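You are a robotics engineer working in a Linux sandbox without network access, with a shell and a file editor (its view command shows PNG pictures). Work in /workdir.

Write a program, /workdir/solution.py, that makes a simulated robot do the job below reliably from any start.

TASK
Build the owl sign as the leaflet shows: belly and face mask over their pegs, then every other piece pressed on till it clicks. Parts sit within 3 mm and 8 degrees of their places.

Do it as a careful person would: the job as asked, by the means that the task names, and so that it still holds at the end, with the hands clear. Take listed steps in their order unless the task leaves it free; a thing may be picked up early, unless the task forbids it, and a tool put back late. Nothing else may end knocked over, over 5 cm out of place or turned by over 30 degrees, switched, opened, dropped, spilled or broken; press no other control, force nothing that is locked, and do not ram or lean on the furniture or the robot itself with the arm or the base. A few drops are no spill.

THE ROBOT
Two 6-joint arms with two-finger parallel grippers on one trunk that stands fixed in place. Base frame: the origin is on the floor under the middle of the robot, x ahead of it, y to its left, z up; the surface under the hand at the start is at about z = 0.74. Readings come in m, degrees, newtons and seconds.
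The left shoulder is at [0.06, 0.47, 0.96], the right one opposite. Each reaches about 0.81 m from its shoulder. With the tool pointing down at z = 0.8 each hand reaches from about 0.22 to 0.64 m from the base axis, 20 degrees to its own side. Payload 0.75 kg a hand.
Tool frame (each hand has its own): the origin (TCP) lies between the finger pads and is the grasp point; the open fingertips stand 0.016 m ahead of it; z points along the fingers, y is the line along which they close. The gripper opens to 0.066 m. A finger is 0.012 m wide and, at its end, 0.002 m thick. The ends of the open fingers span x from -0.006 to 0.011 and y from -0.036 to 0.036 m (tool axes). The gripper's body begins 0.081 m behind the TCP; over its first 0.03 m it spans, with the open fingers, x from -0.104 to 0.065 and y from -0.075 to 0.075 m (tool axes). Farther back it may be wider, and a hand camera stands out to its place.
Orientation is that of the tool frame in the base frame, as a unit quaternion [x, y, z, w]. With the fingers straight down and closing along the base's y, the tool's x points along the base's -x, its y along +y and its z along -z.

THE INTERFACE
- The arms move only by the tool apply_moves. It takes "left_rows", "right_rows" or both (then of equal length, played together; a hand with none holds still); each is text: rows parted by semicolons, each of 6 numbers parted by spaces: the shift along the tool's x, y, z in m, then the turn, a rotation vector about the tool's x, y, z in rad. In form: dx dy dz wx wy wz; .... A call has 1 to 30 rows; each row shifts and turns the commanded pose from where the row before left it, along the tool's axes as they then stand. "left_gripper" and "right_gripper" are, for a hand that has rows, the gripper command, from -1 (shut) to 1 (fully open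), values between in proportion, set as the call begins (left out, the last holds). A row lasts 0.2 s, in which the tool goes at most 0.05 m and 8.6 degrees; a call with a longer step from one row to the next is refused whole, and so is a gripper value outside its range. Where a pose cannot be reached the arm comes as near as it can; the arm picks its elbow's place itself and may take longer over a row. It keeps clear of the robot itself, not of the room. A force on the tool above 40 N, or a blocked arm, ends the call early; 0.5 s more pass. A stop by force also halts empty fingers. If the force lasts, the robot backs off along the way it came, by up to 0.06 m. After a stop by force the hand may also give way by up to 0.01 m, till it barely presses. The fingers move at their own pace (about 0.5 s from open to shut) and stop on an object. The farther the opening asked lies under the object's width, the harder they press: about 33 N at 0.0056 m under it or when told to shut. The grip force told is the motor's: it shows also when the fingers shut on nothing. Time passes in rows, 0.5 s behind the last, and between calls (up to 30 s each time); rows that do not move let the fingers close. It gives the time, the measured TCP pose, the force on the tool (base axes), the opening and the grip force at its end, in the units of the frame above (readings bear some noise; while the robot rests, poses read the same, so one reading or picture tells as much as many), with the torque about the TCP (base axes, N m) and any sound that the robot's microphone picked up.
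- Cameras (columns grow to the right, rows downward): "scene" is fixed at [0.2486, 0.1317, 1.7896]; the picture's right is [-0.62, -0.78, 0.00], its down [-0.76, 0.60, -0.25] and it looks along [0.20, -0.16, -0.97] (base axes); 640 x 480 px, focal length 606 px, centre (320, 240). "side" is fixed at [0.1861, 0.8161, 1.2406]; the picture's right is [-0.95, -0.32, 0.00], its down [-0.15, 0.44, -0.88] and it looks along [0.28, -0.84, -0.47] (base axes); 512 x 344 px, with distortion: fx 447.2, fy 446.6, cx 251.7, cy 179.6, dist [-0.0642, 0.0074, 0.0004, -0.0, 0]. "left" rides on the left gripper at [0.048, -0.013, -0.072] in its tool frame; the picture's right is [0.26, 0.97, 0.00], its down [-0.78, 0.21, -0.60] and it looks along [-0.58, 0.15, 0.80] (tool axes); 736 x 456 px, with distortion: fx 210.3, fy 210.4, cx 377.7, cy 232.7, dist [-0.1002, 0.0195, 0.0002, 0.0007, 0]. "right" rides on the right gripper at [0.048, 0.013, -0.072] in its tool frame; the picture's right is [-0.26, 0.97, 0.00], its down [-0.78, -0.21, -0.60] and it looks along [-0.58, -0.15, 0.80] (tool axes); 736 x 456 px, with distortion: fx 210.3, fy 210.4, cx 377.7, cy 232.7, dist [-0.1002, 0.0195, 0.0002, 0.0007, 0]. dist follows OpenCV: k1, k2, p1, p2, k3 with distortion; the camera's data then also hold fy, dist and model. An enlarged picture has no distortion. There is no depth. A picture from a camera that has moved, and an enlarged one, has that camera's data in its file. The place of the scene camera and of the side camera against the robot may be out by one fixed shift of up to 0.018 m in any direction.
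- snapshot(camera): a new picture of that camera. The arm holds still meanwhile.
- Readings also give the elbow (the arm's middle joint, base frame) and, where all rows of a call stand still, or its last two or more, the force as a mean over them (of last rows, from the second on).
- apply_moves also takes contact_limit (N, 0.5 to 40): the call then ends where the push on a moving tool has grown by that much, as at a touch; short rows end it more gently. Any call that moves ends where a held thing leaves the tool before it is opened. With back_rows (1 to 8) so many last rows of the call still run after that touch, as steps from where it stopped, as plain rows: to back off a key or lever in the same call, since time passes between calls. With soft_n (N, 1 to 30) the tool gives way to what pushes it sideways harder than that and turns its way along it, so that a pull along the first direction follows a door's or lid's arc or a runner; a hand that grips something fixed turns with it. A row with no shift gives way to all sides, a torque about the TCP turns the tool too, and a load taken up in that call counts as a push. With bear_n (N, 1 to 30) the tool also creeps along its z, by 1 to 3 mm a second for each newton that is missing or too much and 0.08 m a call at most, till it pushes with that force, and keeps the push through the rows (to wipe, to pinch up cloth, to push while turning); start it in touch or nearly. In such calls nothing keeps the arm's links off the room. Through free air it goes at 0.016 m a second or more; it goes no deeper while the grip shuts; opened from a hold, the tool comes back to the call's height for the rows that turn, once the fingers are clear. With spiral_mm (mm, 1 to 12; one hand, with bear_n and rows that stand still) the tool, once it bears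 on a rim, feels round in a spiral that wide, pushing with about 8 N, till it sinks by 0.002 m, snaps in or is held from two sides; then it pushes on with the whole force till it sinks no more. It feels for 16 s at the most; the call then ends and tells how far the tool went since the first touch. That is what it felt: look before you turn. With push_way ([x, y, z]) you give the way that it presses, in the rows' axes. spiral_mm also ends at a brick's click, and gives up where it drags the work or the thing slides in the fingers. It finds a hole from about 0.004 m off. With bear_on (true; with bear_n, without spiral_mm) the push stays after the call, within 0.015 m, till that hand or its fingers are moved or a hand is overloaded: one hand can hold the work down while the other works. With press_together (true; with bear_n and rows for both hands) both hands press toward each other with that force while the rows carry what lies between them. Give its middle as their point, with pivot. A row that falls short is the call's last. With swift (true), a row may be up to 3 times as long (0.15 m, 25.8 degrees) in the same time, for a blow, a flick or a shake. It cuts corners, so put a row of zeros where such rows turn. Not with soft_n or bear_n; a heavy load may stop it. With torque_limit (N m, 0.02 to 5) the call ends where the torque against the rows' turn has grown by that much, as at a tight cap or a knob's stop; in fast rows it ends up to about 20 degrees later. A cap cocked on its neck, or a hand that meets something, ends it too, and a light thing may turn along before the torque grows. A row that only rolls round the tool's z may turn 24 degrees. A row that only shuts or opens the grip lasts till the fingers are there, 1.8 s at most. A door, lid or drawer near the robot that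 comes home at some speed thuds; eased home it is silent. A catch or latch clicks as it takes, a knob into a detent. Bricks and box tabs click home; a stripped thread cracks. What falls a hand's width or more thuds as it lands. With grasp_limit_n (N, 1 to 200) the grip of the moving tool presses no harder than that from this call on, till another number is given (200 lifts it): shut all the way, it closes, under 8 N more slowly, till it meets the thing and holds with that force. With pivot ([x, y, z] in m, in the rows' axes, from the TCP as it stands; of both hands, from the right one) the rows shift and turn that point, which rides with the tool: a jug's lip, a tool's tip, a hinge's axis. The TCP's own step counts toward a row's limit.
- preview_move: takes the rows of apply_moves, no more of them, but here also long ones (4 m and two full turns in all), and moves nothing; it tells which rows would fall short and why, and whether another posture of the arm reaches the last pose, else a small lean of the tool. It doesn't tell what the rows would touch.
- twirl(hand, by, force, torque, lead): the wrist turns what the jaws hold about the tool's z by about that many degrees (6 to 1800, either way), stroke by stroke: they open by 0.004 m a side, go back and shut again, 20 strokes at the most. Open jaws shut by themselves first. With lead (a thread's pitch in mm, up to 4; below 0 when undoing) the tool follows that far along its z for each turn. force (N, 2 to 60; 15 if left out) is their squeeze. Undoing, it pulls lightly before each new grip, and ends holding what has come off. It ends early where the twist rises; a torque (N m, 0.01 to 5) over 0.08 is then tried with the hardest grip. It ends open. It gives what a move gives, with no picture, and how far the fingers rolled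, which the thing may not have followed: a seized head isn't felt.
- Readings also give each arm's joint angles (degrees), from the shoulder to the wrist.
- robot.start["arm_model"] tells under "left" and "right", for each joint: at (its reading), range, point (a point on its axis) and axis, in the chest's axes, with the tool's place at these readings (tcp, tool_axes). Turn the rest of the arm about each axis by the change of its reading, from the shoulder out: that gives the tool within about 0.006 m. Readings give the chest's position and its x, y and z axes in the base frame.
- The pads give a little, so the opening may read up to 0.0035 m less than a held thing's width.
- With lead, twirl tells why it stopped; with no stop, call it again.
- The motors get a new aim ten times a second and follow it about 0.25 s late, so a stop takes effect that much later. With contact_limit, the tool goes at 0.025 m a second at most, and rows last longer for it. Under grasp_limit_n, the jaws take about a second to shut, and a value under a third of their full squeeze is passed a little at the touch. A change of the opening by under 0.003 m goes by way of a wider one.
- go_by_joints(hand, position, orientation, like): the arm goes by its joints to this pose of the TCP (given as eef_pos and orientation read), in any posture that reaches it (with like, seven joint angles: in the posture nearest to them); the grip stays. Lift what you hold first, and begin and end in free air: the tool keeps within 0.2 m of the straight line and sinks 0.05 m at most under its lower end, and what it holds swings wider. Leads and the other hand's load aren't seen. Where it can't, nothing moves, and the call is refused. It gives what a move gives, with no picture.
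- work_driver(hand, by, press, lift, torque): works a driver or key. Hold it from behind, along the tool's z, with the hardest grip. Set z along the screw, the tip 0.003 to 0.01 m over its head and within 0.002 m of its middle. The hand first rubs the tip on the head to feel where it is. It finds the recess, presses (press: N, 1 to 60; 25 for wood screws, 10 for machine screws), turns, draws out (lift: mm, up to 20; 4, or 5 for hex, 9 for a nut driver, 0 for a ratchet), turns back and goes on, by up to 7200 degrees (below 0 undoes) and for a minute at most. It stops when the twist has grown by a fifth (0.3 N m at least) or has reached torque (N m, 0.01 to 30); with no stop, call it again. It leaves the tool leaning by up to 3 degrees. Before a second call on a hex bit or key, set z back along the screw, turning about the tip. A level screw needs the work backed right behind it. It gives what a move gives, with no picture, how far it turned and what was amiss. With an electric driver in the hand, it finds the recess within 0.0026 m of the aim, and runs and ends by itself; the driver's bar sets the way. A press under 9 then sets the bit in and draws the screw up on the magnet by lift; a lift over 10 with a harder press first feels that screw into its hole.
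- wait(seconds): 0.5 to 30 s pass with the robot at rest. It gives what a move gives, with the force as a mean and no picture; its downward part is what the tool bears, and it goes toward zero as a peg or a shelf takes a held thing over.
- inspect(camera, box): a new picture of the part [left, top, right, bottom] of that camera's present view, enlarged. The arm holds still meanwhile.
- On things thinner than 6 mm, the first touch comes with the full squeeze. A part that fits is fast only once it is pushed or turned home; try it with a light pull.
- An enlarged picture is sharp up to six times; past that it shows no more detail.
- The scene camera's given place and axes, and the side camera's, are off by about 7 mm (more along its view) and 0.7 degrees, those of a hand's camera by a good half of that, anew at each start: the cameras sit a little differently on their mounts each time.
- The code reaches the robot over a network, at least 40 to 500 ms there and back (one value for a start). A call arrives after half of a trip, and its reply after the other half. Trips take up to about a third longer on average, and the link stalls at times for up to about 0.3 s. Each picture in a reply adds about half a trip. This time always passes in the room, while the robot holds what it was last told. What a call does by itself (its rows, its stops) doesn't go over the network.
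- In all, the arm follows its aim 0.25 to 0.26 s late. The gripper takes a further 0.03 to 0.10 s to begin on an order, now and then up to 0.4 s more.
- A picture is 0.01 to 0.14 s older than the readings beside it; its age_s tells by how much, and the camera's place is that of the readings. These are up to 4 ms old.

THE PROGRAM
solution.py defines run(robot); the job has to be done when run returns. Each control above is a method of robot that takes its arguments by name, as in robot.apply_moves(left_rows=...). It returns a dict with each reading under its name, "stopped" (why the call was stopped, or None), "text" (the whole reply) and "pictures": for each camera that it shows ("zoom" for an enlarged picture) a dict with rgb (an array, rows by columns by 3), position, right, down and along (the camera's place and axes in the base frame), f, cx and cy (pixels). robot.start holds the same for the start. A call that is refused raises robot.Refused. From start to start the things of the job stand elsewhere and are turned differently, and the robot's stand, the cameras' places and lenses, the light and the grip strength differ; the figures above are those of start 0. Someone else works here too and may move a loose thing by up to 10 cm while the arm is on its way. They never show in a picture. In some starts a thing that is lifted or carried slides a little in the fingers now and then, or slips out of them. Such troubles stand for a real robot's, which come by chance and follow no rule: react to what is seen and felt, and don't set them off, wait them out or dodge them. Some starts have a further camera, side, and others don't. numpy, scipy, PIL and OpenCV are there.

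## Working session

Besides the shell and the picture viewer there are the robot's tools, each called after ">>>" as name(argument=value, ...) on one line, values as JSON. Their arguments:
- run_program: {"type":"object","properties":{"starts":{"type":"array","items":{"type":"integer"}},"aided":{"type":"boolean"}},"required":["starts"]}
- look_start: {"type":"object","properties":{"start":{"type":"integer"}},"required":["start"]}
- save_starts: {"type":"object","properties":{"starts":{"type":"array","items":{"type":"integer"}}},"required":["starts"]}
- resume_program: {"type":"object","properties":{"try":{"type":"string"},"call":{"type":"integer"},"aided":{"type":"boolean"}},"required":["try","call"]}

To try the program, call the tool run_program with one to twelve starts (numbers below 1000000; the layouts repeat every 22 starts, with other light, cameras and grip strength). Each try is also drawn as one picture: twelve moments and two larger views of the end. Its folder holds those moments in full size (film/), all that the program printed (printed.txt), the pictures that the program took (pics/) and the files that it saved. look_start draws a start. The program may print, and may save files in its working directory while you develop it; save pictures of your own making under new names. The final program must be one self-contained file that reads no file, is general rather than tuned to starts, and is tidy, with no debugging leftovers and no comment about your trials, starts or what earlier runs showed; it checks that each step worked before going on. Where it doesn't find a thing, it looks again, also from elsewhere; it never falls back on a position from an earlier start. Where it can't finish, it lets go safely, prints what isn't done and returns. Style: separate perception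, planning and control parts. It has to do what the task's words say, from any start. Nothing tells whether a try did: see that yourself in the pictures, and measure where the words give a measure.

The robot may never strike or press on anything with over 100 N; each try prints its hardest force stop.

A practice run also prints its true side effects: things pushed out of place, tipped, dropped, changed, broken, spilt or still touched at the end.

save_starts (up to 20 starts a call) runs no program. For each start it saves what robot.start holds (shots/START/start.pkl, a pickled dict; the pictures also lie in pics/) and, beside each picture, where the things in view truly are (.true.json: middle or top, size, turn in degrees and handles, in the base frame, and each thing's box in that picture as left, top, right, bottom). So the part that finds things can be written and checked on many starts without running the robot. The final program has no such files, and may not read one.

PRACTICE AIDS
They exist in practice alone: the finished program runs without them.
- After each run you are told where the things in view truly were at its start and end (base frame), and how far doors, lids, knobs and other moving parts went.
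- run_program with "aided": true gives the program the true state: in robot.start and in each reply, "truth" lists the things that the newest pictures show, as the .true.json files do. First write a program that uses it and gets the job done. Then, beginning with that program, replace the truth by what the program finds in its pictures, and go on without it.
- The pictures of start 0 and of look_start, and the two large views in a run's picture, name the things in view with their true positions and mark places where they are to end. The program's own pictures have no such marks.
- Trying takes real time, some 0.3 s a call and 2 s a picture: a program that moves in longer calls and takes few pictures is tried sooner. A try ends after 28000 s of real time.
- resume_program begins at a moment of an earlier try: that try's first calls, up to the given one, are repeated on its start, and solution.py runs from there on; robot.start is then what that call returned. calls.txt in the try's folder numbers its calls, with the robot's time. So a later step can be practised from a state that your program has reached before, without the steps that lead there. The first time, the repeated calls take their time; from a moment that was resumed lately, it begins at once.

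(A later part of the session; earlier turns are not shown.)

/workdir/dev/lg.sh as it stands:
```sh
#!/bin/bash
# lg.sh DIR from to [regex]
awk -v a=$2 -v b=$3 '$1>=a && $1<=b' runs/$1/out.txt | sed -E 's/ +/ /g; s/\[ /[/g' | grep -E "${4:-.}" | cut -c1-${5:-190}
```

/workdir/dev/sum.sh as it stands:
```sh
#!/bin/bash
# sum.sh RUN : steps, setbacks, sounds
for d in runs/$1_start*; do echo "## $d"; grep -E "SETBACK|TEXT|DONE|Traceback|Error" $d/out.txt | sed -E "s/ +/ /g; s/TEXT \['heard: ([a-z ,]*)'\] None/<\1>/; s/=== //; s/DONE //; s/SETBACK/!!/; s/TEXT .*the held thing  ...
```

```bash
cd /workdir; cat src/h_arm.py src/f_world.py; cat dev/debug.py; cat dev/exp10.py
```

```text
# ----------------------------------------------------------------------------
# Control: one arm
# ----------------------------------------------------------------------------

class Arm:
    """Moves the tool to poses of the room, making up for false readings and for the joints' sag and friction."""

    # A joint rests at its aim plus SAG, less PLAY if it has been rising and plus PLAY if it has been falling.
    SAG = np.radians([0, 0.5, -0.2, 0, 0.3, 0])
    PLAY = np.radians([0.13, 0.7, 0.2, 0.12, 0.15, 0.12])
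    REVERSAL = np.radians([0.1, 0.4, 0.4, 0.3, 0.3, 0.3])
    WEIGHTS = np.array([1, 1, 0.6, 0.06, 0.06, 0.06])

    def __init__(self, link, side):
        self.link, self.side = link, side
        self.chain = Chain(link.start["arm_model"][side], link.start["chest position"])
        self.camera = Camera(link, side)
        self.read(link.start)
        self.calibration = Calibration(self.chain,
                                       inverse(self.chain.forward(self.joints)) @ self.camera.lens.given_pose)
        self.aim, self.way, self.is_parked = self.joints, np.zeros(6), False
        self.load = None

    def read(self, reply):
        axes = Rotation.from_quat(reply[f"{self.side}_orientation"]).as_matrix()
        self.joints = self.chain.joints(make_pose(reply[f"{self.side}_eef_pos"], axes))
        self.opening = reply[f"{self.side}_gripper_width"]
        self.force = np.array(reply[f"{self.side}_ft_force"])

    @property
    def pose(self):
        return self.calibration.tool(self.joints)

    @property
    def mount(self):
        return self.calibration.mount

    def held(self):
        """The load as it now is in the room."""
        return Piece(self.load.kind, self.pose @ self.load.pose)

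    def strain(self, poses):
        return self.chain.strain(self.calibration.joints(poses))

    def look(self, points):
        """An enlarged picture of these points, with the fingers as its foreground."""
        pixels = self.camera.pixels(apply(inverse(self.pose @ self.mount), points))
        view = self.camera.enlarge(pixels.min(0), pixels.max(0))
        self.joints = self.chain.joints(view.given_pose @ inverse(self.calibration.given_mount))
        view.pose = self.pose @ self.mount
        view.foreground = [apply(self.pose, rings) for rings in finger_solids(self.opening)]
        return view

    def play(self, steps, opening=None, **options):
        """Send rows, each a change of pose in the tool's axes."""
        rows = ";".join(" ".join(f"{value:.6f}" for value in (*step[:3, 3], *turn_vector(step[:3, :3])))
                        for step in steps)
        if opening is not None:
            options[f"{self.side}_gripper"] = float(np.clip(2 * opening / FULL_OPENING - 1, -1, 1))
        reply = self.link.call("apply_moves", **{f"{self.side}_rows": rows}, **options)
        self.read(reply)
        if reply["stopped"] or "out of reach" in reply["text"]:
            self.aim = self.joints
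            raise Setback(f"the {self.side} arm did not get through: {reply['stopped'] or 'out of reach'}")

    def aim_for(self, joints):
        return joints - self.SAG + self.PLAY * self.way

    def drive(self, aims, opening=None, touching=False):
        """Command these joint angles, one a row. Only while touching does the aim run ahead of the arm."""
        commands = subdivided(self.chain.forward(np.array([self.aim, *aims])), 0.045, 0.14)
        steps = inverse(commands[:-1]) @ commands[1:]
        self.is_parked = False
        for first in range(0, len(steps), 30):
            self.play(steps[first:first + 30], opening)
        self.aim = aims[-1] if touching else self.aim_for(self.joints)

    def follow(self, poses, pace, opening=None):
        """Go through the poses, by at most pace a row, taking up each joint's play where it turns back."""
        path = self.calibration.joints(subdivided([self.pose, *poses], pace))
        path = np.vstack([path[:-1], path[-2] + np.outer((0.6, 0.9, 1), path[-1] - path[-2])])
        aims = []
        for before, joints in zip(path, path[1:]):
            self.way = np.clip(self.way + (joints - before) / self.REVERSAL, -1, 1)
            aims.append(self.aim_for(joints))
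        self.drive(aims, opening)

    def creep(self, pose, drop, touching=False):
        """A slow step down by drop at most, which takes out most of the sideways error. The shoulder never rises."""
        here = self.pose
        effects = np.array([difference(self.calibration.tool(self.joints + probe), here) / 1e-4
                            for probe in 1e-4 * np.eye(6)])
        wanted = 0.65 * difference(pose, here)
        wanted[2] = np.clip(pose[2, 3] - here[2, 3], -drop, 0)
        move = lsq_linear(np.vstack([(effects * self.WEIGHTS).T, 0.03 * np.eye(6)]),
                          np.r_[wanted * self.WEIGHTS, np.zeros(6)], (np.where(np.arange(6) == 1, 0, -1), 1), "bvls").x
        way, self.way = self.way, np.clip(self.way + move / self.REVERSAL, -1, 1)
        shares = np.linspace(0, 1, 3 + int(-wanted[2] / (3 * MM)))[1:]
        self.drive(self.aim + np.outer(shares, move + self.PLAY * (self.way - way)), touching=touching)

    def miss(self, pose):
        """How far the tool is to the side of the pose, counting its turn too."""
        return norm(difference(self.pose, pose) * self.WEIGHTS * (1, 1, 0, 1, 1, 1))

    def height_over(self, pose):
        return self.pose[2, 3] - pose[2, 3]

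    def approach(self, pose, tolerance, opening=None):
        """Come down to just over the pose, and in line with it."""
        self.follow([shifted(pose, 14 * MM * UP), shifted(pose, 7 * MM * UP)], 8 * MM, opening)
        for _ in range(8):
            if self.miss(pose) < tolerance and self.height_over(pose) < 4 * MM:
                return
            self.creep(pose, np.clip(self.height_over(pose) - 3 * MM, 1.5 * MM, 8 * MM))
        if self.miss(pose) > 2.5 * tolerance:
            raise Setback(f"the {self.side} arm does not settle")

    def lower(self, pose, step):
        """Step down to the pose, pressing only lightly on what is in the way. Returns the height left."""
        stalls = 0
        while self.height_over(pose) > MM and stalls < 3:
            before = self.height_over(pose)
            self.creep(pose, step, touching=True)
            if before - self.height_over(pose) < 0.3 * min(step, before):
                stalls += 3 if self.force[2] > 9 else 1
            else:
                stalls = max(stalls - 0.5, 0)
        return self.height_over(pose)

    def relax(self):
        """Take off whatever push the arm has built up, leaving it where it is."""
        self.way = np.zeros(6)
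        self.drive(self.aim + np.outer((0.5, 1), self.aim_for(self.joints) - self.aim))

    def press(self, force, clicks, depth):
        """Bear down ever harder till the count of clicks is up to this one, or the force or the depth is reached."""
        start = self.pose
        for _ in range(16):
            if self.link.clicks >= clicks or self.force[2] > force or self.height_over(start) < -depth:
                break
            self.creep(shifted(self.pose, -0.01 * UP), 3 * MM, touching=True)

    def rise(self, height):
        goal = shifted(self.pose, height * UP)
        for _ in range(3):
            self.follow([goal], 6 * MM)
            if self.height_over(goal) > -0.012:
                break

    def open(self, opening):
        self.play([np.eye(4)] * 3, opening, grasp_limit_n=200)

    def close(self):
        """Shut gently, so that the piece can settle between the fingers, and then firmly."""
        self.play([np.eye(4)] * 6, 0.0, grasp_limit_n=6)
        self.play([np.eye(4)] * 3, 0.0, grasp_limit_n=200)


# ----------------------------------------------------------------------------
# Planning: what is known of the table
# ----------------------------------------------------------------------------

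class Piece:
    def __init__(self, kind, pose):
        self.kind, self.pose = kind, pose

    @property
    def middle(self):
        return apply(self.pose, self.kind.middle)

    @property
    def stands(self):
        """Whether it is on its side."""
        return tilt_of(self.pose) > 1.1

    def solid(self):
        return self.kind.solid(self.pose)


class World:
    """The poses of the things on the table, and which of the leaflet's steps are done."""

    def __init__(self, plaque, board, leaflet):
        self.plaque, self.board, self.leaflet = plaque, board, leaflet
        self.table = board[2, 3] - BOARD_THICKNESS
        self.loose, self.done = [], []
        self.failed_grasps = {kind: [] for kind in KINDS}
        self.pushes, self.false_leads = [], []

    def missing(self):
        """The kinds of the pieces that are neither on the plaque nor known to lie somewhere."""
        kinds = [kind for kind, _ in STEPS[len(self.done):]]
        for piece in self.loose:
            kinds.remove(piece.kind)
        return kinds

    def of_kind(self, kind):
        return [piece for piece in self.loose if piece.kind is kind]

    def drop_false_leads(self):
        """Forget pieces seen from afar at spots where a close look did not bear them out."""
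        self.loose = [piece for piece in self.loose if not any(
            lead.kind is piece.kind and norm((lead.middle - piece.middle)[:2]) < 0.012 for lead in self.false_leads)]

    def solids(self, without=None):
        """The solids that may hide edges from a camera."""
        return mounted(self.plaque, self.done) + [piece.solid() for piece in self.loose if piece is not without]

    def relief(self, without=None):
        ground = [apply(self.board, BOARD_SLAB)] + [apply(self.plaque, layer) for layer in PLAQUE_LAYERS]
        return Relief(self.table, ground + self.solids(without))

    def may_hold_piece(self, point, on_plaque, other_than=None):
        """Whether a patch of colour at this point may be a loose piece that is not yet known."""
        known = [apply(self.plaque @ place, kind.middle) for kind, place in self.done]
        known += [piece.middle for piece in self.loose if piece is not other_than]
        return ((on_plaque or BASE(apply(inverse(self.plaque), point)[:2] / MM) > 0)
                and LEAFLET(apply(inverse(self.leaflet), point)[:2] / MM) > 0
                and all(norm((point - middle)[:2]) > 0.013 for middle in known))

    def note(self, kind, pose, eye):
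        """Add a piece seen from afar, moved along the line of sight till it lies on what is under it."""
        sight = apply(pose, kind.middle) - eye
        self.loose.append(Piece(kind, shifted(pose, -self.relief().gap_under(kind, pose) * sight / sight[2])))

    def offset(self, piece, place):
        """How far the piece is to the side of its place, and how far its highest point is over it."""
        ring = apply(inverse(self.plaque @ place) @ piece.pose, piece.kind.ring)
        aside = norm(ring.mean(0)[:2]) if piece.kind is EYE else norm((ring - piece.kind.ring)[:, :2]).max()
        return aside, ring[:, 2].max()

    def leaflet_gap(self, points):
        """How far the nearest of each set of points stays from the leaflet, which leans back."""
        x, y, z = np.moveaxis(apply(inverse(self.leaflet), points), -1, 0)
        return np.maximum(LEAFLET_SLOPE * z - x, np.abs(y) - LEAFLET_HALF_WIDTH).min(-1)


class Relief:
    """The height of whatever stands on the table, on a millimetre grid."""

    LOW, HIGH = np.array([0.05, -0.75]), np.array([0.95, 0.75])

    def __init__(self, table, solids):
        self.heights = np.full(((self.HIGH - self.LOW) / MM).astype(int)[::-1], table, np.float32)
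        for rings in solids:
            cells = self.cells(rings)
            corner, (width, height) = cells.min((0, 1)), np.ptp(cells, axis=(0, 1)) + 1
            covered = np.zeros((height, width), np.uint8)
            fill_solid(covered, *(cells - corner))
            top, axis = rings[np.argmax(rings[..., 2].mean(1))], unit(rings[1, 0] - rings[0, 0])
            a, b, c = np.linalg.lstsq(with_z((top[:, :2] - self.LOW) / MM - corner, 1.0), top[:, 2], rcond=None)[0]
            plane = a * np.arange(width) + b * np.arange(height)[:, None] + c if abs(axis[2]) > 0.5 else np.inf
            plane = np.clip(plane, table, rings[..., 2].max())
            patch = self.heights[corner[1]:corner[1] + height, corner[0]:corner[0] + width]
            np.maximum(patch, plane * covered, out=patch)

    def cells(self, points):
        return np.clip(np.rint((points[..., :2] - self.LOW) / MM), 0,
                       np.array(self.heights.shape[::-1]) - 1).astype(np.int32)

    def at(self, points):
        cells = self.cells(points)
        return self.heights[cells[..., 1], cells[..., 0]]

    def widened(self, margin):
        wider = copy.copy(self)
        wider.heights = cv2.dilate(self.heights, np.ones((2 * round(margin / MM) + 1,) * 2, np.uint8))
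        return wider

    def clearance(self, points):
        """How far the lowest of each set of points lies over what is under it."""
        return np.min(points[..., 2] - self.at(points), -1)

    def gap_under(self, kind, pose):
        return self.clearance(apply(pose, 0.8 * kind.ring + 0.2 * kind.middle - THICKNESS * UP))


# ---- dev hooks -------------------------------------------------------------
import pickle, sys, time, os
np.set_printoptions(precision=1, suppress=True, linewidth=200)
LOGF = open('out.txt', 'w'); DUMP = []; NOW = {'t': 0, 'n': 0, 'truth': None}
def L(*a): LOGF.write(f"{NOW['n']:4d} {NOW['t']:6.1f} " + ' '.join(str(x) for x in a) + '\n'); LOGF.flush()
def dd(a, b):
    d = difference(a, b); return np.r_[d[:3] * 1e3, np.degrees(d[3:])]
def callers(skip=2, n=3):
    f = sys._getframe(skip); names = []
    while f and len(names) < n:
        if not f.f_code.co_name.startswith(('<', 'w_')): names.append(f.f_code.co_name)
        f = f.f_back
    return '<'.join(names)
class Spy:
    def __init__(s, robot): s.__dict__['r'] = robot
    def __getattr__(s, name):
        f = getattr(s.r, name)
        if not callable(f) or name == 'Refused': return f
        def w_call(**k):
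            r = f(**k); NOW['n'] += 1; NOW['t'] = r.get('time', NOW['t']); NOW['truth'] = r.get('truth', NOW['truth'])
            extra = [l for l in r['text'].split('\n') if not l.startswith(('left_', 'right_', 'time', 'chest', 'stops so far')) and 'joints allow' not in l]
            extra = extra if name == 'apply_moves' else [l for l in extra if l.startswith('heard')]
            if extra: L('  TEXT', extra, r['stopped'])
            return r
        return w_call
def wrap(owner, name):
    def deco(g):
        old = getattr(owner, name) if owner else globals()[name]
        def w_new(*a, **k): return g(old, *a, **k)
        if owner: setattr(owner, name, w_new)
        else: globals()[name] = w_new
    return deco
@wrap(Arm, 'follow')
def w_follow(old, arm, poses, *a, **k):
    try: return old(arm, poses, *a, **k)
    finally: L(' mv', arm.side[0], callers(), 'p', arm.pose[:3, 3] * 1e3, 'err', dd(arm.pose, poses[-1]), 'F', arm.force, f'w {arm.opening*1e3:.1f}')
@wrap(Arm, 'creep')
def w_creep(old, arm, pose, *a, **k):
    try: return old(arm, pose, *a, **k)
    finally: L(' cr', arm.side[0], callers(n=2), 'err', dd(arm.pose, pose) if 'press' not in callers() else arm.pose[:3, 3] * 1e3, 'F', arm.force, f'w {arm.opening*1e3:.1f}')
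@wrap(Arm, 'close')
def w_close(old, arm):
    p = arm.pose
    try: return old(arm)
    finally: L(' close', arm.side[0], 'moved', dd(arm.pose, p), 'F', arm.force, f'w {arm.opening*1e3:.1f}')
@wrap(Arm, 'open')
def w_open(old, arm, *a):
    p = arm.pose
    try: return old(arm, *a)
    finally: L(' open', arm.side[0], 'moved', dd(arm.pose, p), 'F', arm.force, f'w {arm.opening*1e3:.1f}')
@wrap(Arm, 'relax')
def w_relax(old, arm):
    p = arm.pose
    try: return old(arm)
    finally: L(' relax', arm.side[0], 'moved', dd(arm.pose, p), 'F', arm.force)
@wrap(Arm, 'lower')
def w_lower(old, arm, *a):
    r = old(arm, *a); L('lower', callers(n=1), f'left {r*1e3:.1f}'); return r
@wrap(World, 'offset')
def w_offset(old, w, piece, place):
    r = old(w, piece, place)
    if r[0] < .02: L('offset', piece.kind.name, np.array(r) * 1e3, dd(inverse(w.plaque) @ piece.pose, place))
    return r
@wrap(Builder, 'mount')
def w_mount(old, b, kind, place):
    L('=== STEP', kind.name)
    try: old(b, kind, place); L('=== DONE', kind.name)
    except Setback as e: L('=== SETBACK', kind.name, e); raise
def overlay(tag, view, models, pose, solids=(), guess=None, **more):
    im = view.rgb.astype(np.uint8)[:, :, ::-1].copy(); blocked = view.cover(solids, pose)
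    cv2.drawContours(im, cv2.findContours(blocked, cv2.RETR_LIST, cv2.CHAIN_APPROX_NONE)[0], -1, (255, 255, 0), 1)
    for model in models:
        e = Edges(view, [view.cover(solids, pose @ flat_pose(0, 0, model.floor)), view.cover(solids)], model, pose, .001)
        if len(e.points):
            px = view.project(apply(pose, e.points))
            for p, a, b, s in zip(px, np.sum((px - e.pixels) * e.across, -1), e.strength, e.scale):
                cv2.circle(im, tuple(np.rint(p * 16).astype(int).tolist()), 20, (0, 255, 0) if abs(a) < max(1, .00025 * s) and b > .3 else (0, 0, 255), -1, cv2.LINE_AA, 4)
    cv2.putText(im, f"{NOW['n']} {tag}", (4, 18), 0, .6, (255, 0, 255), 2)
    cv2.imwrite(f"o{NOW['n']:04d}_{tag.split()[0]}.jpg", im, [cv2.IMWRITE_JPEG_QUALITY, 75])
    d = dict(view.__dict__); d['rgb'] = cv2.imencode('.jpg', view.rgb.astype(np.uint8), [cv2.IMWRITE_JPEG_QUALITY, 95, cv2.IMWRITE_JPEG_SAMPLING_FACTOR, cv2.IMWRITE_JPEG_SAMPLING_FACTOR_444])[1]; d['blocked'] = cv2.imencode('.png', view.blocked)[1]
    d['foreground'] = [np.float32(s) for s in view.foreground]
    DUMP.append(dict(n=NOW['n'], tag=tag, view=d, pose=pose, guess=guess, solids=[np.float32(s) for s in solids], truth=NOW['truth'], **more))
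@wrap(None, 'refine_plaque')
def w_rp(old, view, guess, done, doubt):
    t = time.process_time(); f = old(view, guess, done, doubt)
    L('plaque', callers(), f'sup {f.support:.2f} n {f.count} e {f.error:.2f}', 'moved', dd(f.pose, guess), f'{time.process_time()-t:.1f}s')
    overlay('scene' if 'overview' in callers() else 'plaque', view, plaque_models(done), f.pose, mounted(f.pose, done), guess, done=len(done)); return f
@wrap(None, 'refine_piece')
def w_rq(old, kind, view, guess, solids, reach):
    t = time.process_time(); m, p = old(kind, view, guess, solids, reach)
    L('piece', kind.name, callers(), f'merit {m:.2f}', 'moved', dd(p, guess), 'at', p[:3, 3] * 1e3, f'tilt {np.degrees(tilt_of(p)):.1f} {time.process_time()-t:.1f}s')
    overlay('piece ' + kind.name, view, [kind.model], p, solids, guess); return m, p
@wrap(Calibration, 'learn')
def w_learn(old, c, *a):
    r = old(c, *a); L('learn', f'{r:.1f}', np.degrees(c.errors[:6]), c.errors[6:12] * 1e3, np.degrees(c.errors[12:])); return r
@wrap(Planner, 'pick')
def w_pick(old, p, *a):
    t = time.process_time(); b = old(p, *a)
    L('pick', p.kind.name, f'cost {b.cost:.1f}', *((b.arm.side, 'q', np.degrees(b.arm.calibration.joints(b.pose)).round(), 'tip', apply(inverse(p.piece.pose) @ b.pose, TIP) * 1e3, f'lean {np.degrees(np.arcsin(-b.pose[2,0])):.0f} w {b.width*1e3:.1f}') if b.arm else ()), f'{time.process_time()-t:.1f}s'); return b
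@wrap(None, 'refine_load')
def w_load(old, kind, view, guess, tool):
    t = time.process_time(); f = old(kind, view, guess, tool)
    L('load', kind.name, f'sup {f.support:.2f} n {f.count} e {f.error:.2f}', 'moved', dd(f.pose, guess), f'tilt {np.degrees(tilt_of(f.pose)):.1f}', 'tip', apply(inverse(f.pose) @ tool, TIP) * 1e3, f'{time.process_time()-t:.1f}s')
    overlay('load ' + kind.name, view, [kind.model], f.pose, guess=guess, tool=tool); return f
@wrap(Scout, 'survey')
def w_survey(old, b, *a, **k):
    r = old(b, *a, **k); w = b.world
    L('survey', 'plaque', w.plaque[:3, 3] * 1e3, f'{np.degrees(yaw_of(w.plaque)):.1f}', *[f'{p.kind.name} {p.middle*1e3} t{np.degrees(tilt_of(p.pose)):.0f};' for p in w.loose]); return r
@wrap(Planner, 'nudge')
def w_nudge(old, p):
    r = old(p); L('nudge', p.kind.name, f'{r.cost:.1f}', *((r.arm.side, apply(r.poses[0], TIP) * 1e3, apply(r.poses[-1], TIP) * 1e3, f'lean {np.degrees(angle_between(r.poses[0, :3, 2], -UP)):.0f}') if r.arm else ())); return r
@wrap(None, 'find_patches')
def w_patches(old, *a):
    r = old(*a); L('patches', np.array(r) * 1e3 if r else ''); return r
@wrap(None, 'find_pieces')
def w_find(old, kinds, view, z, *a):
    r = old(kinds, view, z, *a)
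    if 'survey' not in callers(n=4):
        L('find', callers(), *[f'{k.name} {m:.2f} {apply(p, k.middle) * 1e3} t{np.degrees(tilt_of(p)):.0f} n{p[:3, 2]}' for m, k, p in r])
        overlay('find ' + kinds[0].name, view, [r[0][1].model] if r else [], r[0][2] if r else np.eye(4), z=z)
    return r
_run = run
def run(robot):
    try: _run(Spy(robot))
    except BaseException:
        import traceback; L(traceback.format_exc()); print('CRASH', traceback.format_exc()[-200:])
    finally:
        L('TRUTH', *[f"{t['name']} {np.array(t['centre'])*1e3} y{t['yaw']} t{t['tilt']};" for t in NOW['truth'] or []])
        pickle.dump(DUMP, open('dump.pkl', 'wb'))
def w_build(self):
    self.persist(self.overview); [self.persist(self.calibrate, a) for a in self.arms]; self.survey()
    costs = [(Planner(self.world, self.arms, self.world.of_kind(k)[0], p).pick().cost if self.world.of_kind(k) else 1e9, i) for i, (k, p) in enumerate(STEPS)]
    L('costs', np.array(costs)[:, 0]); kind, place = STEPS[max(costs)[1]]
    if any('beak' in t['name'] and t['tilt'] > 80 for t in NOW['truth']): kind, place = STEPS[4]
    def go():
        try: piece, pick = self.prepare(self.locate(kind, place), place); self.take(piece, pick); self.lay_down(pick.arm, self.way_back)
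        except Setback as e: L('=== SETBACK', e); raise
    self.persist(go); return []
Builder.build = w_build; ATTEMPTS = 4
```

```bash
cd /workdir; dev/sum.sh 024; dev/lg.sh 024_start27 0 400 'SETBACK|===|pick|nudge|push|topple|patch|find|piece' 200 | head -70
```

```text
## runs/024_start18

## runs/024_start27
74 !! no grasp of the beak is within reach; 88 !! no grasp of the beak is within reach; 

## runs/024_start40
86 SLIP; 86 !! the right arm did not get through: stopped in row 3 (right hand): the held thing left the tool; the commanded pose is now the measured one; 113 SLIP; 113 !! the right arm did not get through: stopped in row 5 (right hand): the held thing left the tool; the commanded pose is now the measured one; 

## runs/024_start41

 49 126.4 pick belly cost 4.1 left q [-20. 19. 135. -26. 30. 133.] tip [-0.2 -1.3 -5.2] lean 15 w 52.3 0.3s
 49 126.4 pick face mask cost 4.4 left q [-6. 57. 59. -15. 46. -132.] tip [27.5 -0.7 -6.3] lean -21 w 53.0 0.3s
 49 126.4 pick left wing cost 0.0 left q [-22. 48. 73. -1. 57. 56.] tip [0.7 6. -8. ] lean 1 w 33.8 0.1s
 49 126.4 pick right wing cost 4.9 right q [57. 35. 102. -25. 57. 92.] tip [-0.3 7.1 -5.6] lean 19 w 33.8 0.5s
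 49 126.4 pick eye cost 4.2 right q [25. 45. 77. 2. 58. 136.] tip [0. -0. -8.] lean -0 w 37.0 1.1s
 49 126.4 pick eye cost 2.0 right q [10. 53. 72. 43. 71. 56.] tip [0.6 2.2 -4.8] lean -40 w 37.0 0.4s
 49 126.4 pick moon cost 3.3 left q [-19. 37. 102. -37. 51. -54.] tip [4.5 1.4 -5.5] lean -30 w 33.8 0.4s
 49 126.4 pick branch cost 4.6 right q [46. 38. 89. -41. 38. 69.] tip [1.3 -0. -6.7] lean 33 w 20.0 0.6s
 69 181.4 pick beak cost 2.3 left q [-65. 60. 50. 1. 61. -31.] tip [0.1 8.5 -6.7] lean 6 w 23.0 0.0s
 72 199.0 piece beak see_piece<size_up<prepare merit 0.89 moved [-1.4 0.7 -3.1 -2.8 -9.2 -0.7] at [321.3 -41.5 748.7] tilt 0.1 0.2s
 72 199.0 pick beak cost 2.5 left q [-68. 60. 50. 10. 62. -62.] tip [1.5 4.4 -7.1] lean 10 w 21.2 0.1s
 74 203.2 piece beak see_piece<size_up<prepare merit 0.83 moved [4.9 0.1 -8.1 -0.9 4.5 0.8] at [326.2 -41.4 740.6] tilt 4.7 1.7s
 74 203.2 pick beak cost inf 0.1s
 74 203.2 nudge beak inf
 74 203.2 === SETBACK no grasp of the beak is within reach
 83 223.2 pick beak cost 2.3 left q [-65. 60. 50. 2. 61. -31.] tip [0.1 8.5 -6.7] lean 6 w 23.0 0.0s
 86 241.7 piece beak see_piece<size_up<prepare merit 0.95 moved [-0.7 0.3 -4.3 -2.7 -9.2 -0.6] at [321.9 -41.8 747.5] tilt 0.1 0.2s
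 86 241.7 pick beak cost 2.5 left q [-68. 60. 50. 10. 62. -62.] tip [1.5 4.4 -7.1] lean 10 w 21.2 0.1s
 88 245.8 piece beak see_piece<size_up<prepare merit 0.84 moved [3.8 0.7 -7.7 -2.1 3.6 0.2] at [325.8 -41. 739.8] tilt 4.2 1.3s
 88 245.8 pick beak cost inf 0.0s
 88 245.8 nudge beak inf
 88 245.8 === SETBACK no grasp of the beak is within reach
 97 264.9 pick beak cost 2.3 left q [-65. 60. 50. 1. 61. -31.] tip [0.1 8.5 -6.7] lean 6 w 23.0 0.0s
 100 282.6 piece beak see_piece<size_up<prepare merit 0.91 moved [-0.9 0.7 -4.4 -6.3 -11. -1.1] at [321.8 -41.4 747.4] tilt 3.9 0.5s
 100 282.6 pick beak cost 2.2 left q [-66. 59. 53. 6. 59. -58.] tip [1.7 4.1 -6.6] lean 7 w 21.2 0.1s
 102 286.8 piece beak see_piece<size_up<prepare merit 0.90 moved [1.5 0.2 -3.2 3.5 2. 0.8] at [323.2 -41.2 744.2] tilt 0.4 0.3s
 102 286.8 pick beak cost 3.5 left q [-68. 61. 50. 10. 62. -62.] tip [1.5 4.4 -3.8] lean 10 w 21.2 0.1s
```

```bash
cd /workdir; ls runs/024_start27/*.jpg | tr '\n' ' '; dev/lg.sh 024_start27 49 130 . 210 | head -80; cat src/c_vision.py
```

```text
runs/024_start27/o0009_plaque.jpg runs/024_start27/o0011_plaque.jpg runs/024_start27/o0013_plaque.jpg runs/024_start27/o0016_plaque.jpg runs/024_start27/o0018_plaque.jpg runs/024_start27/o0025_scene.jpg runs/024_start27/o0028_plaque.jpg runs/024_start27/o0031_plaque.jpg runs/024_start27/o0033_plaque.jpg runs/024_start27/o0036_plaque.jpg runs/024_start27/o0038_plaque.jpg runs/024_start27/o0045_scene.jpg runs/024_start27/o0049_scene.jpg runs/024_start27/o0053_scene.jpg runs/024_start27/o0069_scene.jpg runs/024_start27/o0072_piece.jpg runs/024_start27/o0074_piece.jpg runs/024_start27/o0083_scene.jpg runs/024_start27/o0086_piece.jpg runs/024_start27/o0088_piece.jpg runs/024_start27/o0097_scene.jpg runs/024_start27/o0100_piece.jpg runs/024_start27/o0102_piece.jpg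 runs/024_start27/o0112_load.jpg  49 126.4 plaque overview<survey<run sup 0.92 n 825 e 0.20 moved [-0. 0. 0. 0. 0. -0.] 0.3s
 49 126.4 survey plaque [478.7 95.9 759. ] -89.3 belly [313.2 350.8 750.4] t1; left wing [553.6 281.8 759.8] t2; right wing [329.7 -162.7 759.5] t17; moon [417.5 257.5 759.3] t1; eye [525.4 -233.3 759.1] t1; ey
 49 126.4 pick belly cost 4.1 left q [-20. 19. 135. -26. 30. 133.] tip [-0.2 -1.3 -5.2] lean 15 w 52.3 0.3s
 49 126.4 pick face mask cost 4.4 left q [-6. 57. 59. -15. 46. -132.] tip [27.5 -0.7 -6.3] lean -21 w 53.0 0.3s
 49 126.4 pick left wing cost 0.0 left q [-22. 48. 73. -1. 57. 56.] tip [0.7 6. -8. ] lean 1 w 33.8 0.1s
 49 126.4 pick right wing cost 4.9 right q [57. 35. 102. -25. 57. 92.] tip [-0.3 7.1 -5.6] lean 19 w 33.8 0.5s
 49 126.4 pick eye cost 4.2 right q [25. 45. 77. 2. 58. 136.] tip [0. -0. -8.] lean -0 w 37.0 1.1s
 49 126.4 pick eye cost 2.0 right q [10. 53. 72. 43. 71. 56.] tip [0.6 2.2 -4.8] lean -40 w 37.0 0.4s
 49 126.4 pick moon cost 3.3 left q [-19. 37. 102. -37. 51. -54.] tip [4.5 1.4 -5.5] lean -30 w 33.8 0.4s
 49 126.4 pick branch cost 4.6 right q [46. 38. 89. -41. 38. 69.] tip [1.3 -0. -6.7] lean 33 w 20.0 0.6s
 49 126.4 costs [4.1e+00 4.4e+00 4.0e-04 4.9e+00 1.0e+09 4.2e+00 2.0e+00 3.3e+00 4.6e+00]
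 53 126.4 plaque overview<survey<locate sup 0.92 n 824 e 0.20 moved [0. 0. 0. 0. -0. 0.] 0.2s
 53 126.4 survey plaque [478.7 95.9 759. ] -89.3 belly [313.2 350.8 750.4] t1; left wing [553.6 281.8 759.8] t2; right wing [329.7 -162.8 759.4] t18; moon [417.5 257.5 759.3] t1; eye [525.4 -233.3 759.1] t1; ey
 55 158.0 mv r travel<shove<prepare p [344.3 -49.4 795.2] err [-3.9 -4.7 -7.7 -1. 1.2 0. ] F [-1.2 -3. 1.1] w 0.1
 56 159.6 mv r approach<shove<prepare p [350.2 -43.1 793.9] err [2. 1.6 2. 0.4 -0.2 0. ] F [-0.9 -0.7 0.6] w 0.1
 57 161.1 cr r approach<shove err [2.8 0.8 4.1 0.2 -0.3 -0.4] F [0.2 0.8 1.4] w 0.1
 58 162.3 cr r approach<shove err [0.8 0.1 1.5 0.1 0.1 -0. ] F [0.7 0.1 0.8] w 0.1
 59 163.8 cr r lower<shove err [-0.9 -0.5 8.7 -0.3 0.1 -0.2] F [0.2 0.2 1.7] w 0.1
 60 165.3 cr r lower<shove err [-0.7 -0.2 3.4 -0.2 -0.1 -0.2] F [0.7 0.1 1.4] w 0.1
 61 166.7 cr r lower<shove err [-1.1 -0.9 -1. -0.5 0.2 0.3] F [-1.6 -0.9 1.9] w 0.1
 61 166.7 lower shove left -1.0
 62 171.4 mv r shove<prepare<go p [309.1 -42.1 771. ] err [-0.8 -1.6 -1.9 -0.1 -0.2 0.3] F [2.6 4.3 -1.3] w 0.1
 63 172.7 relax r moved [-0.6 -0.7 0. -0.2 0.1 -0. ] F [0.3 0.7 -0.5]
 64 175.1 mv r rise<shove<prepare p [307.3 -45.1 798.6] err [-1.2 -2.2 -2.4 -0.4 0.3 -0.1] F [-1. 0. -2.] w 0.1
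 65 181.4 mv r park<overview<survey p [248.8 -525.5 1020. ] err [-1.2 4.5 0. 1.1 -1. 0.1] F [2.2 0.7 0.9] w 66.2
 69 181.4 plaque overview<survey<locate sup 0.92 n 824 e 0.20 moved [-0. -0. -0. 0. -0. 0.] 0.2s
 69 181.4 survey plaque [478.7 95.9 759. ] -89.3 belly [313.2 350.8 750.4] t1; left wing [553.6 281.8 759.8] t2; right wing [329.7 -162.8 759.3] t18; moon [417.5 257.5 759.3] t1; eye [525.4 -233.3 759.1] t1; be
 69 181.4 pick beak cost 2.3 left q [-65. 60. 50. 1. 61. -31.] tip [0.1 8.5 -6.7] lean 6 w 23.0 0.0s
 71 199.0 mv l travel<size_up<prepare p [326.9 -43.7 796.7] err [-3.1 2.9 -8.3 0.7 1.1 0.2] F [-2.3 5.4 -0.1] w 66.1
 72 199.0 piece beak see_piece<size_up<prepare merit 0.89 moved [-1.4 0.7 -3.1 -2.8 -9.2 -0.7] at [321.3 -41.5 748.7] tilt 0.1 0.2s
 72 199.0 pick beak cost 2.5 left q [-68. 60. 50. 10. 62. -62.] tip [1.5 4.4 -7.1] lean 10 w 21.2 0.1s
 73 203.2 mv l travel<size_up<prepare p [325.4 -45.1 798.9] err [1.2 0.1 -3.9 0.2 -0.2 0.1] F [1.8 -4.3 -1.2] w 66.1
 74 203.2 piece beak see_piece<size_up<prepare merit 0.83 moved [4.9 0.1 -8.1 -0.9 4.5 0.8] at [326.2 -41.4 740.6] tilt 4.7 1.7s
 74 203.2 pick beak cost inf 0.1s
 74 203.2 nudge beak inf
 74 203.2 === SETBACK no grasp of the beak is within reach
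 75 211.2 relax l moved [-0.5 0.3 0.1 0. 0.2 -0. ] F [2.7 -3.9 -0.4]
 76 212.6 open l moved [-0. 0.1 0.1 -0. -0. 0. ] F [1.8 -2.9 -0.8] w 66.1
 77 215.1 mv l rise<recover<persist p [324.7 -43.6 827.5] err [0. 1.4 -1.7 0.4 0. -0. ] F [1.3 -2.2 -1.7] w 66.1
 79 223.2 mv l park<overview<survey p [247.8 530.2 1017.6] err [-2.2 0.2 -2.4 -1.6 -1. -0.1] F [2. -0.2 0.8] w 66.1
 83 223.2 plaque overview<survey<locate sup 0.92 n 824 e 0.20 moved [0. 0. -0. 0. -0. -0.] 0.3s
 83 223.2 survey plaque [478.7 95.9 759. ] -89.3 belly [313.2 350.8 750.4] t1; left wing [553.6 281.8 759.8] t2; right wing [329.7 -162.7 759.4] t18; moon [417.5 257.5 759.3] t1; eye [525.4 -233.3 759.1] t1; be
 83 223.2 pick beak cost 2.3 left q [-65. 60. 50. 2. 61. -31.] tip [0.1 8.5 -6.7] lean 6 w 23.0 0.0s
 85 241.7 mv l travel<size_up<prepare p [328. -41.6 796.6] err [-2. 5.1 -8.4 1. 0.8 -0.2] F [-2.5 5. 0.3] w 66.1
 86 241.7 piece beak see_piece<size_up<prepare merit 0.95 moved [-0.7 0.3 -4.3 -2.7 -9.2 -0.6] at [321.9 -41.8 747.5] tilt 0.1 0.2s
 86 241.7 pick beak cost 2.5 left q [-68. 60. 50. 10. 62. -62.] tip [1.5 4.4 -7.1] lean 10 w 21.2 0.1s
 87 245.8 mv l travel<size_up<prepare p [328.2 -47. 801. ] err [3.2 -1.4 -0.7 -0.1 -0. 0.4] F [0. -0.4 -0.2] w 66.1
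 88 245.8 piece beak see_piece<size_up<prepare merit 0.84 moved [3.8 0.7 -7.7 -2.1 3.6 0.2] at [325.8 -41. 739.8] tilt 4.2 1.3s
 88 245.8 pick beak cost inf 0.0s
 88 245.8 nudge beak inf
 88 245.8 === SETBACK no grasp of the beak is within reach
 89 252.6 relax l moved [-0.8 0.7 -0.9 0.1 0.3 0. ] F [0.5 -2.8 -1.3]
 90 254.1 open l moved [0. 0. 0. 0. 0. 0.] F [1. -2.3 -0.3] w 66.1
 91 256.5 mv l rise<recover<persist p [326.4 -44.4 826.4] err [-0.4 2. -3.7 0.6 -0.1 -0.1] F [-0.9 -0.6 -1.7] w 66.1
 93 264.9 mv l park<overview<survey p [248.7 528.5 1017.2] err [-1.3 -1.5 -2.8 -1.5 -1.1 -0.1] F [2.3 -0.2 0.6] w 66.1
 97 264.9 plaque overview<survey<locate sup 0.92 n 823 e 0.20 moved [-0. 0. 0. 0. 0. -0.] 0.3s
 97 264.9 survey plaque [478.7 95.9 759. ] -89.3 belly [313.2 350.8 750.4] t1; left wing [553.6 281.8 759.8] t2; right wing [328.9 -162.4 760.9] t26; moon [417.5 257.5 759.3] t1; eye [525.4 -233.3 759.1] t1; be
 97 264.9 pick beak cost 2.3 left q [-65. 60. 50. 1. 61. -31.] tip [0.1 8.5 -6.7] lean 6 w 23.0 0.0s
 99 282.6 mv l travel<size_up<prepare p [327.1 -44.5 795.8] err [-2.9 2.1 -9.2 0.6 1. -0.1] F [-1.6 5.8 0.7] w 66.1
 100 282.6 piece beak see_piece<size_up<prepare merit 0.91 moved [-0.9 0.7 -4.4 -6.3 -11. -1.1] at [321.8 -41.4 747.4] tilt 3.9 0.5s
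 100 282.6 pick beak cost 2.2 left q [-66. 59. 53. 6. 59. -58.] tip [1.7 4.1 -6.6] lean 7 w 21.2 0.1s
 101 286.8 mv l travel<size_up<prepare p [326.5 -43.6 800.6] err [1.1 1.2 -1.7 0.3 0.1 -0.2] F [1.4 -2.9 -2.1] w 66.1
 102 286.8 piece beak see_piece<size_up<prepare merit 0.90 moved [1.5 0.2 -3.2 3.5 2. 0.8] at [323.2 -41.2 744.2] tilt 0.4 0.3s
 102 286.8 pick beak cost 3.5 left q [-68. 61. 50. 10. 62. -62.] tip [1.5 4.4 -3.8] lean 10 w 21.2 0.1s
 103 289.9 mv l approach<take<go p [326.2 -44.9 779.8] err [-0.1 0.1 6.1 -0.5 -0.1 0.2] F [-1.4 2.3 1.2] w 30.6
 104 291.5 cr l approach<take err [-0. 0.3 4.1 -0.3 -0.2 0.2] F [-1.3 3.8 0.8] w 30.6
 105 292.8 cr l approach<take err [-0.4 0. 1.7 -0.2 -0.1 -0.2] F [-2.6 5.8 1.6] w 30.6
 106 294.5 cr l lower<take err [-0.3 -1. 2.1 -0.2 -0.1 -0.2] F [-1.5 2.9 1.7] w 30.6
 107 295.7 cr l lower<take err [0.1 0.3 -2.5 0.2 0. 0.1] F [-2.5 4.6 0.9] w 30.6
 107 295.7 lower take left -2.5
 108 297.0 cr l lower<take err [0.2 0.1 0.5 0.2 0. 0.1] F [-2.2 6. 3.6] w 30.6
 108 297.0 lower take left 0.5
 110 301.2 close l moved [1.6 -1.5 -0.2 -0.4 -0.2 0.1] F [0.1 0.6 4. ] w 20.2
 111 303.7 mv l rise<take<go p [327.8 -44.5 781.7] err [-0.3 1.8 -5.3 0.9 0.1 0.1] F [0.5 -1.6 -1.7] w 20.2
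 112 303.7 load beak sup 1.00 n 50 e 0.21 moved [2.6 -0.9 1.7 -2.5 0.8 -1.1] tilt 2.2 tip [2. 4.1 -5.4] 0.2s
 113 306.6 mv l travel<lay_down<go p [328.1 -49.6 783.4] err [-0. -3.3 6.4 -0.8 -0. -0. ] F [-0.3 0.5 0.8] w 20.2
 114 308.6 mv l lay_down<go<persist p [327.6 -43.6 760.7] err [-0.4 2.8 -3.3 0.6 0.1 0.2] F [-1.6 4.8 1. ] w 20.2
 115 310.1 cr l lower<lay_down err [0.5 0.5 0.3 0.2 0.1 0.2] F [-3. 4.9 0.1] w 20.2
 115 310.1 lower lay_down left 0.3
 116 311.7 open l moved [0.9 -1.2 0. -0.4 -0.2 -0.1] F [-0.5 0.4 0.6] w 30.1


# ----------------------------------------------------------------------------
# Perception: fitting the models to the edges in pictures
# ----------------------------------------------------------------------------

class View:
    """An enlarged picture, which has no distortion, and the pose of its camera."""

    def __init__(self, picture, pose=None):
        self.rgb = np.asarray(picture["rgb"], np.float32)
        self.height, self.width = self.rgb.shape[:2]
        self.focal = np.array([picture["f"], picture.get("fy", picture["f"])], float)
        self.centre = np.array([picture["cx"], picture["cy"]]) - 0.5
        axes = np.array([picture["right"], picture["down"], picture["along"]]).T
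        self.given_pose = make_pose(picture["position"], Rotation.from_matrix(axes).as_matrix())
        self.pose = self.given_pose if pose is None else pose
        self.blocked = np.zeros(self.rgb.shape[:2], np.uint8)
        self.foreground = []

    @property
    def eye(self):
        return self.pose[:3, 3]

    def project(self, points):
        local = (points - self.eye) @ self.pose[:3, :3]
        return self.centre + self.focal * local[..., :2] / np.maximum(local[..., 2:], 0.005)

    def rays(self, pixels):
        return with_z((pixels - self.centre) / self.focal, 1.0) @ self.pose[:3, :3].T

    def on_level(self, pixels, z):
        """Where the rays through these pixels meet the level plane at height z."""
        rays = self.rays(pixels)
        return self.eye + rays * ((z - self.eye[2]) / np.minimum(rays[..., 2:], -0.05))

    def colours(self, pixels):
        pixels = np.asarray(pixels, np.float32)
        grid = pixels if pixels.ndim == 3 else pixels[:, None]
        found = cv2.remap(self.rgb, grid, None, cv2.INTER_LINEAR, borderMode=cv2.BORDER_REPLICATE)
        return found.reshape(pixels.shape[:-1] + (3,))

    def shows(self, pixels, blocked=None, margin=4):
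        blocked = self.blocked if blocked is None else blocked
        limit = np.array([self.width, self.height]) - 1
        column, row = np.moveaxis(np.clip(np.rint(pixels), 0, limit).astype(int), -1, 0)
        return np.all((pixels > margin) & (pixels < limit - margin), -1) & (blocked[row, column] == 0)

    def cover(self, solids=(), plane=None):
        """The pixels that are missing, or lie behind the foreground or these solids, as far as over the plane."""
        blocked = self.blocked.copy()
        for group, margin in ((solids, 3), (self.foreground, 2 + int(0.012 * self.focal[0]))):
            behind = np.zeros_like(blocked)
            for rings in group if plane is None else parts_over(plane, group):
                fill_solid(behind, *np.clip(self.project(rings), -5000, 5000).round().astype(np.int32))
            blocked |= cv2.dilate(behind, np.ones((2 * margin + 1,) * 2, np.uint8))
        return blocked


def fill_solid(image, lower, upper):
    for ring in (lower, upper):
        cv2.fillPoly(image, [ring], 1)
    for wall in np.stack([lower, upper, np.roll(upper, 1, 0), np.roll(lower, 1, 0)], 1):
        cv2.fillConvexPoly(image, wall, 1)


def parts_over(plane, solids):
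    """What rises over the plane z = 0 of this pose, of solids that are each a lower and an upper ring."""
    for lower, upper in solids:
        low, high = ((ring - plane[:3, 3]) @ plane[:3, 2] for ring in (lower, upper))
        if max(low.max(), high.max()) > 2.5 * MM:
            share = np.clip(-low / np.maximum(high - low, 1e-6), 0, 1)
            yield np.stack([lower + share[:, None] * (upper - lower), upper])


def log_colour(rgb):
    return np.log(rgb + 14.0)


def seen_logs(view, points, blocked=None):
    pixels = view.project(points)
    pixels = pixels[view.shows(pixels, blocked)]
    return log_colour(view.colours(pixels)) if len(pixels) else np.zeros((0, 3))


def likeness(colours, reference, shade):
    """From 0 to 1, how well log colours agree with a reference that may be shaded by this much."""
    gap = colours - reference
    brightness = gap.mean(-1)
    hue = norm(gap - brightness[..., None])
    return np.exp(-0.5 * ((hue / 0.17) ** 2 + (brightness / shade) ** 2))


def face_colours(view, blocked, model, pose):
    """For each point of a model's outline, its face's log colour as a whole and as it is lit near that point."""
    colours = np.zeros((len(model.points), 2, 3))
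    for number, inner in enumerate(model.inner_points):
        pixels = view.project(apply(pose, inner))
        logs, shows = log_colour(view.colours(pixels)), view.shows(pixels, blocked)
        if shows.any():
            chosen, whole = model.face_index == number, np.median(logs[shows], 0)
            gap = np.median(((logs - whole) * shows[:, None])[model.neighbours[chosen]], 1)
            brightness = gap.mean(1, keepdims=True)
            colours[chosen, 0] = whole
            colours[chosen, 1] = whole + np.clip(brightness, -1.2, 0.4) + np.clip(gap - brightness, -0.12, 0.12)
    return colours


class Edges:
    """Points of a model's outline and where one view shows them, given what hides its top and its foot."""

    def __init__(self, view, hidden, model, pose, reach):
        self.view = view
        normals = model.normals @ pose[:3, :3].T
        sight = unit(view.eye - apply(pose, model.points))
        facing = np.sum(normals * sight, -1)
        band = model.band * (facing > 0)
        points = model.points - band[:, None] * UP
        world = apply(pose, points)
        pixels = view.project(world)
        tangents = view.project(world + MM * np.cross(pose[:3, 2], normals)) - pixels
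        across = unit(tangents[:, ::-1] * (-1, 1))
        scale = view.focal[0] / np.maximum((world - view.eye) @ view.pose[:3, 2], 0.005)
        foot_shows = view.shows(pixels, hidden[-1]) & (facing * THICKNESS * scale > 4)
        keep = np.where(model.is_foot, foot_shows, view.shows(pixels, hidden[0])) & (sight @ pose[:3, 2] > 0.1)
        self.points, self.across, self.scale = points[keep], across[keep], scale[keep]
        self.pixels, self.is_foot, self.weights = pixels[keep], model.is_foot[keep], model.weights[keep]
        self.strength = np.zeros(keep.sum())
        if keep.any():
            shade = np.where(band * facing * scale > 1.5, 0.8, model.shade)
            self._search(face_colours(view, hidden[0], model, pose)[keep], shade[keep, None], reach)

    def _search(self, colours, shade, reach):
        """Along each normal, take the best step from the face's colour to any other."""
        reach = np.clip(reach * self.scale, 2.5, 45)[:, None]
        half = int(np.ceil(reach.max())) + 6
        steps = np.arange(-half, half + 1.0)
        line = self.pixels[:, None] + steps[:, None] * self.across[:, None]
        along = self.across[:, None, ::-1] * (-1, 1)
        profile = np.mean([self.view.colours(line + side * along) for side in (-1, 0, 1)], 0)
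        logs = log_colour(profile)
        at = lambda values, offset: values[:, 6 + offset:len(steps) - 6 + offset]
        change = norm(np.gradient(profile, axis=1))
        like = np.maximum(*(likeness(logs, colours[:, None, k], shade) for k in (0, 1)))
        inside = np.maximum(at(like, -2), at(like, -3))
        outside = (at(like, 2) + at(like, 4) + at(like, 6)) / 3
        darkness = np.clip((colours[:, 0].max() - at(logs, -2).max(-1)) / 0.8, 0, 1)
        brightening = at(logs, 2).mean(-1) > at(logs, -2).mean(-1)
        fitting = np.where(self.is_foot[:, None], darkness * brightening, inside * (1 - 0.7 * outside))
        contrast = norm(at(logs, 2) - at(logs, -2))
        peak = (at(change, 0) >= at(change, -1)) & (at(change, 0) > at(change, 1))
        sharpness = at(change, 0) / (at(change, 0) + 5)
        score = fitting * peak * sharpness * np.minimum(contrast / 0.4, 1)
        offsets = steps[6:-6]
        best = np.argmax(score * np.exp(-0.7 * (offsets / reach) ** 2) * (np.abs(offsets) <= reach + 0.5), 1)
        rows = np.arange(len(best))
        before, middle, after = (at(change, k)[rows, best] for k in (-1, 0, 1))
        fraction = np.clip(0.5 * (before - after) / np.minimum(before - 2 * middle + after, -1e-6), -0.5, 0.5)
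        self.strength = np.clip(score[rows, best] / 0.25 - 0.2, 0, 1)
        self.pixels = self.pixels + (offsets[best] + fraction)[:, None] * self.across


class Fit:
    """A pose, the share and number of visible outline points that confirm it, and their relative error."""

    def __init__(self, pose, support=0.0, count=0, error=np.inf):
        self.pose, self.support, self.count, self.error = pose, support, count, error


def fit_edges(models, view, pose, reach, leeway, solids=(), axes=np.eye(3)):
    """Refine the pose of models that are fixed to each other, starting within reach of the truth.

    leeway holds the standard deviations, along and about the axes, by which it may differ from the start.
    """
    prior = pose
    whiten = np.kron(np.eye(2), axes.T) / np.array(leeway)[:, None]
    stiffness = whiten.T @ whiten
    hidden = {floor: [view.cover(solids, pose @ flat_pose(0, 0, floor))] for floor in {m.floor for m in models}}
    if models[0].is_foot.any():
        hidden[models[0].floor].append(view.cover(solids))
    probes = np.diag([1e-5] * 3 + [1e-4] * 3)
    reaches = [reach]
    while reaches[-1] > 0.8 * MM:
        reaches.append(reaches[-1] * 0.55)
    for reach in reaches + reaches[-1:]:
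        edges = [Edges(view, hidden[model.floor], model, pose, reach) for model in models]
        points, pixels, across, is_foot, weights, scale, strength = (
            np.concatenate([getattr(e, name) for e in edges])
            for name in ("points", "pixels", "across", "is_foot", "weights", "scale", "strength"))
        if np.sum(strength > 0.5) < 8:
            return Fit(pose)
        misses = lambda at: np.sum((view.project(apply(at, points)) - pixels) * across, -1)
        residual = misses(pose)
        jacobian = np.stack([(misses(nudged(pose, p)) - residual) / p.sum() for p in probes], 1)
        for width in (1.2, 0.7, 0.45):
            limit = np.maximum(width * np.minimum(reach * scale, 45), 1.3)
            trust = strength * weights * np.maximum(1 - (residual / limit) ** 2, 0) ** 2
            weight = trust / np.maximum(np.maximum(0.5, 0.25 * limit), 0.2 * MM * scale) ** 2
            normal = jacobian.T @ (weight[:, None] * jacobian) + stiffness
            step = -np.linalg.solve(normal, jacobian.T @ (weight * residual) + stiffness @ difference(pose, prior))
            pose = nudged(pose, step)
            residual = misses(pose)
    agrees = (np.abs(residual) < np.maximum(1.0, 0.25 * MM * scale)) & (strength > 0.3)
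    error = np.sqrt(np.sum(trust * (residual / np.maximum(1.0, 0.25 * MM * scale)) ** 2) / max(trust.sum(), 1e-6))
    return Fit(pose, np.average(agrees, weights=weights), int(np.sum(agrees & ~is_foot)), error)
```

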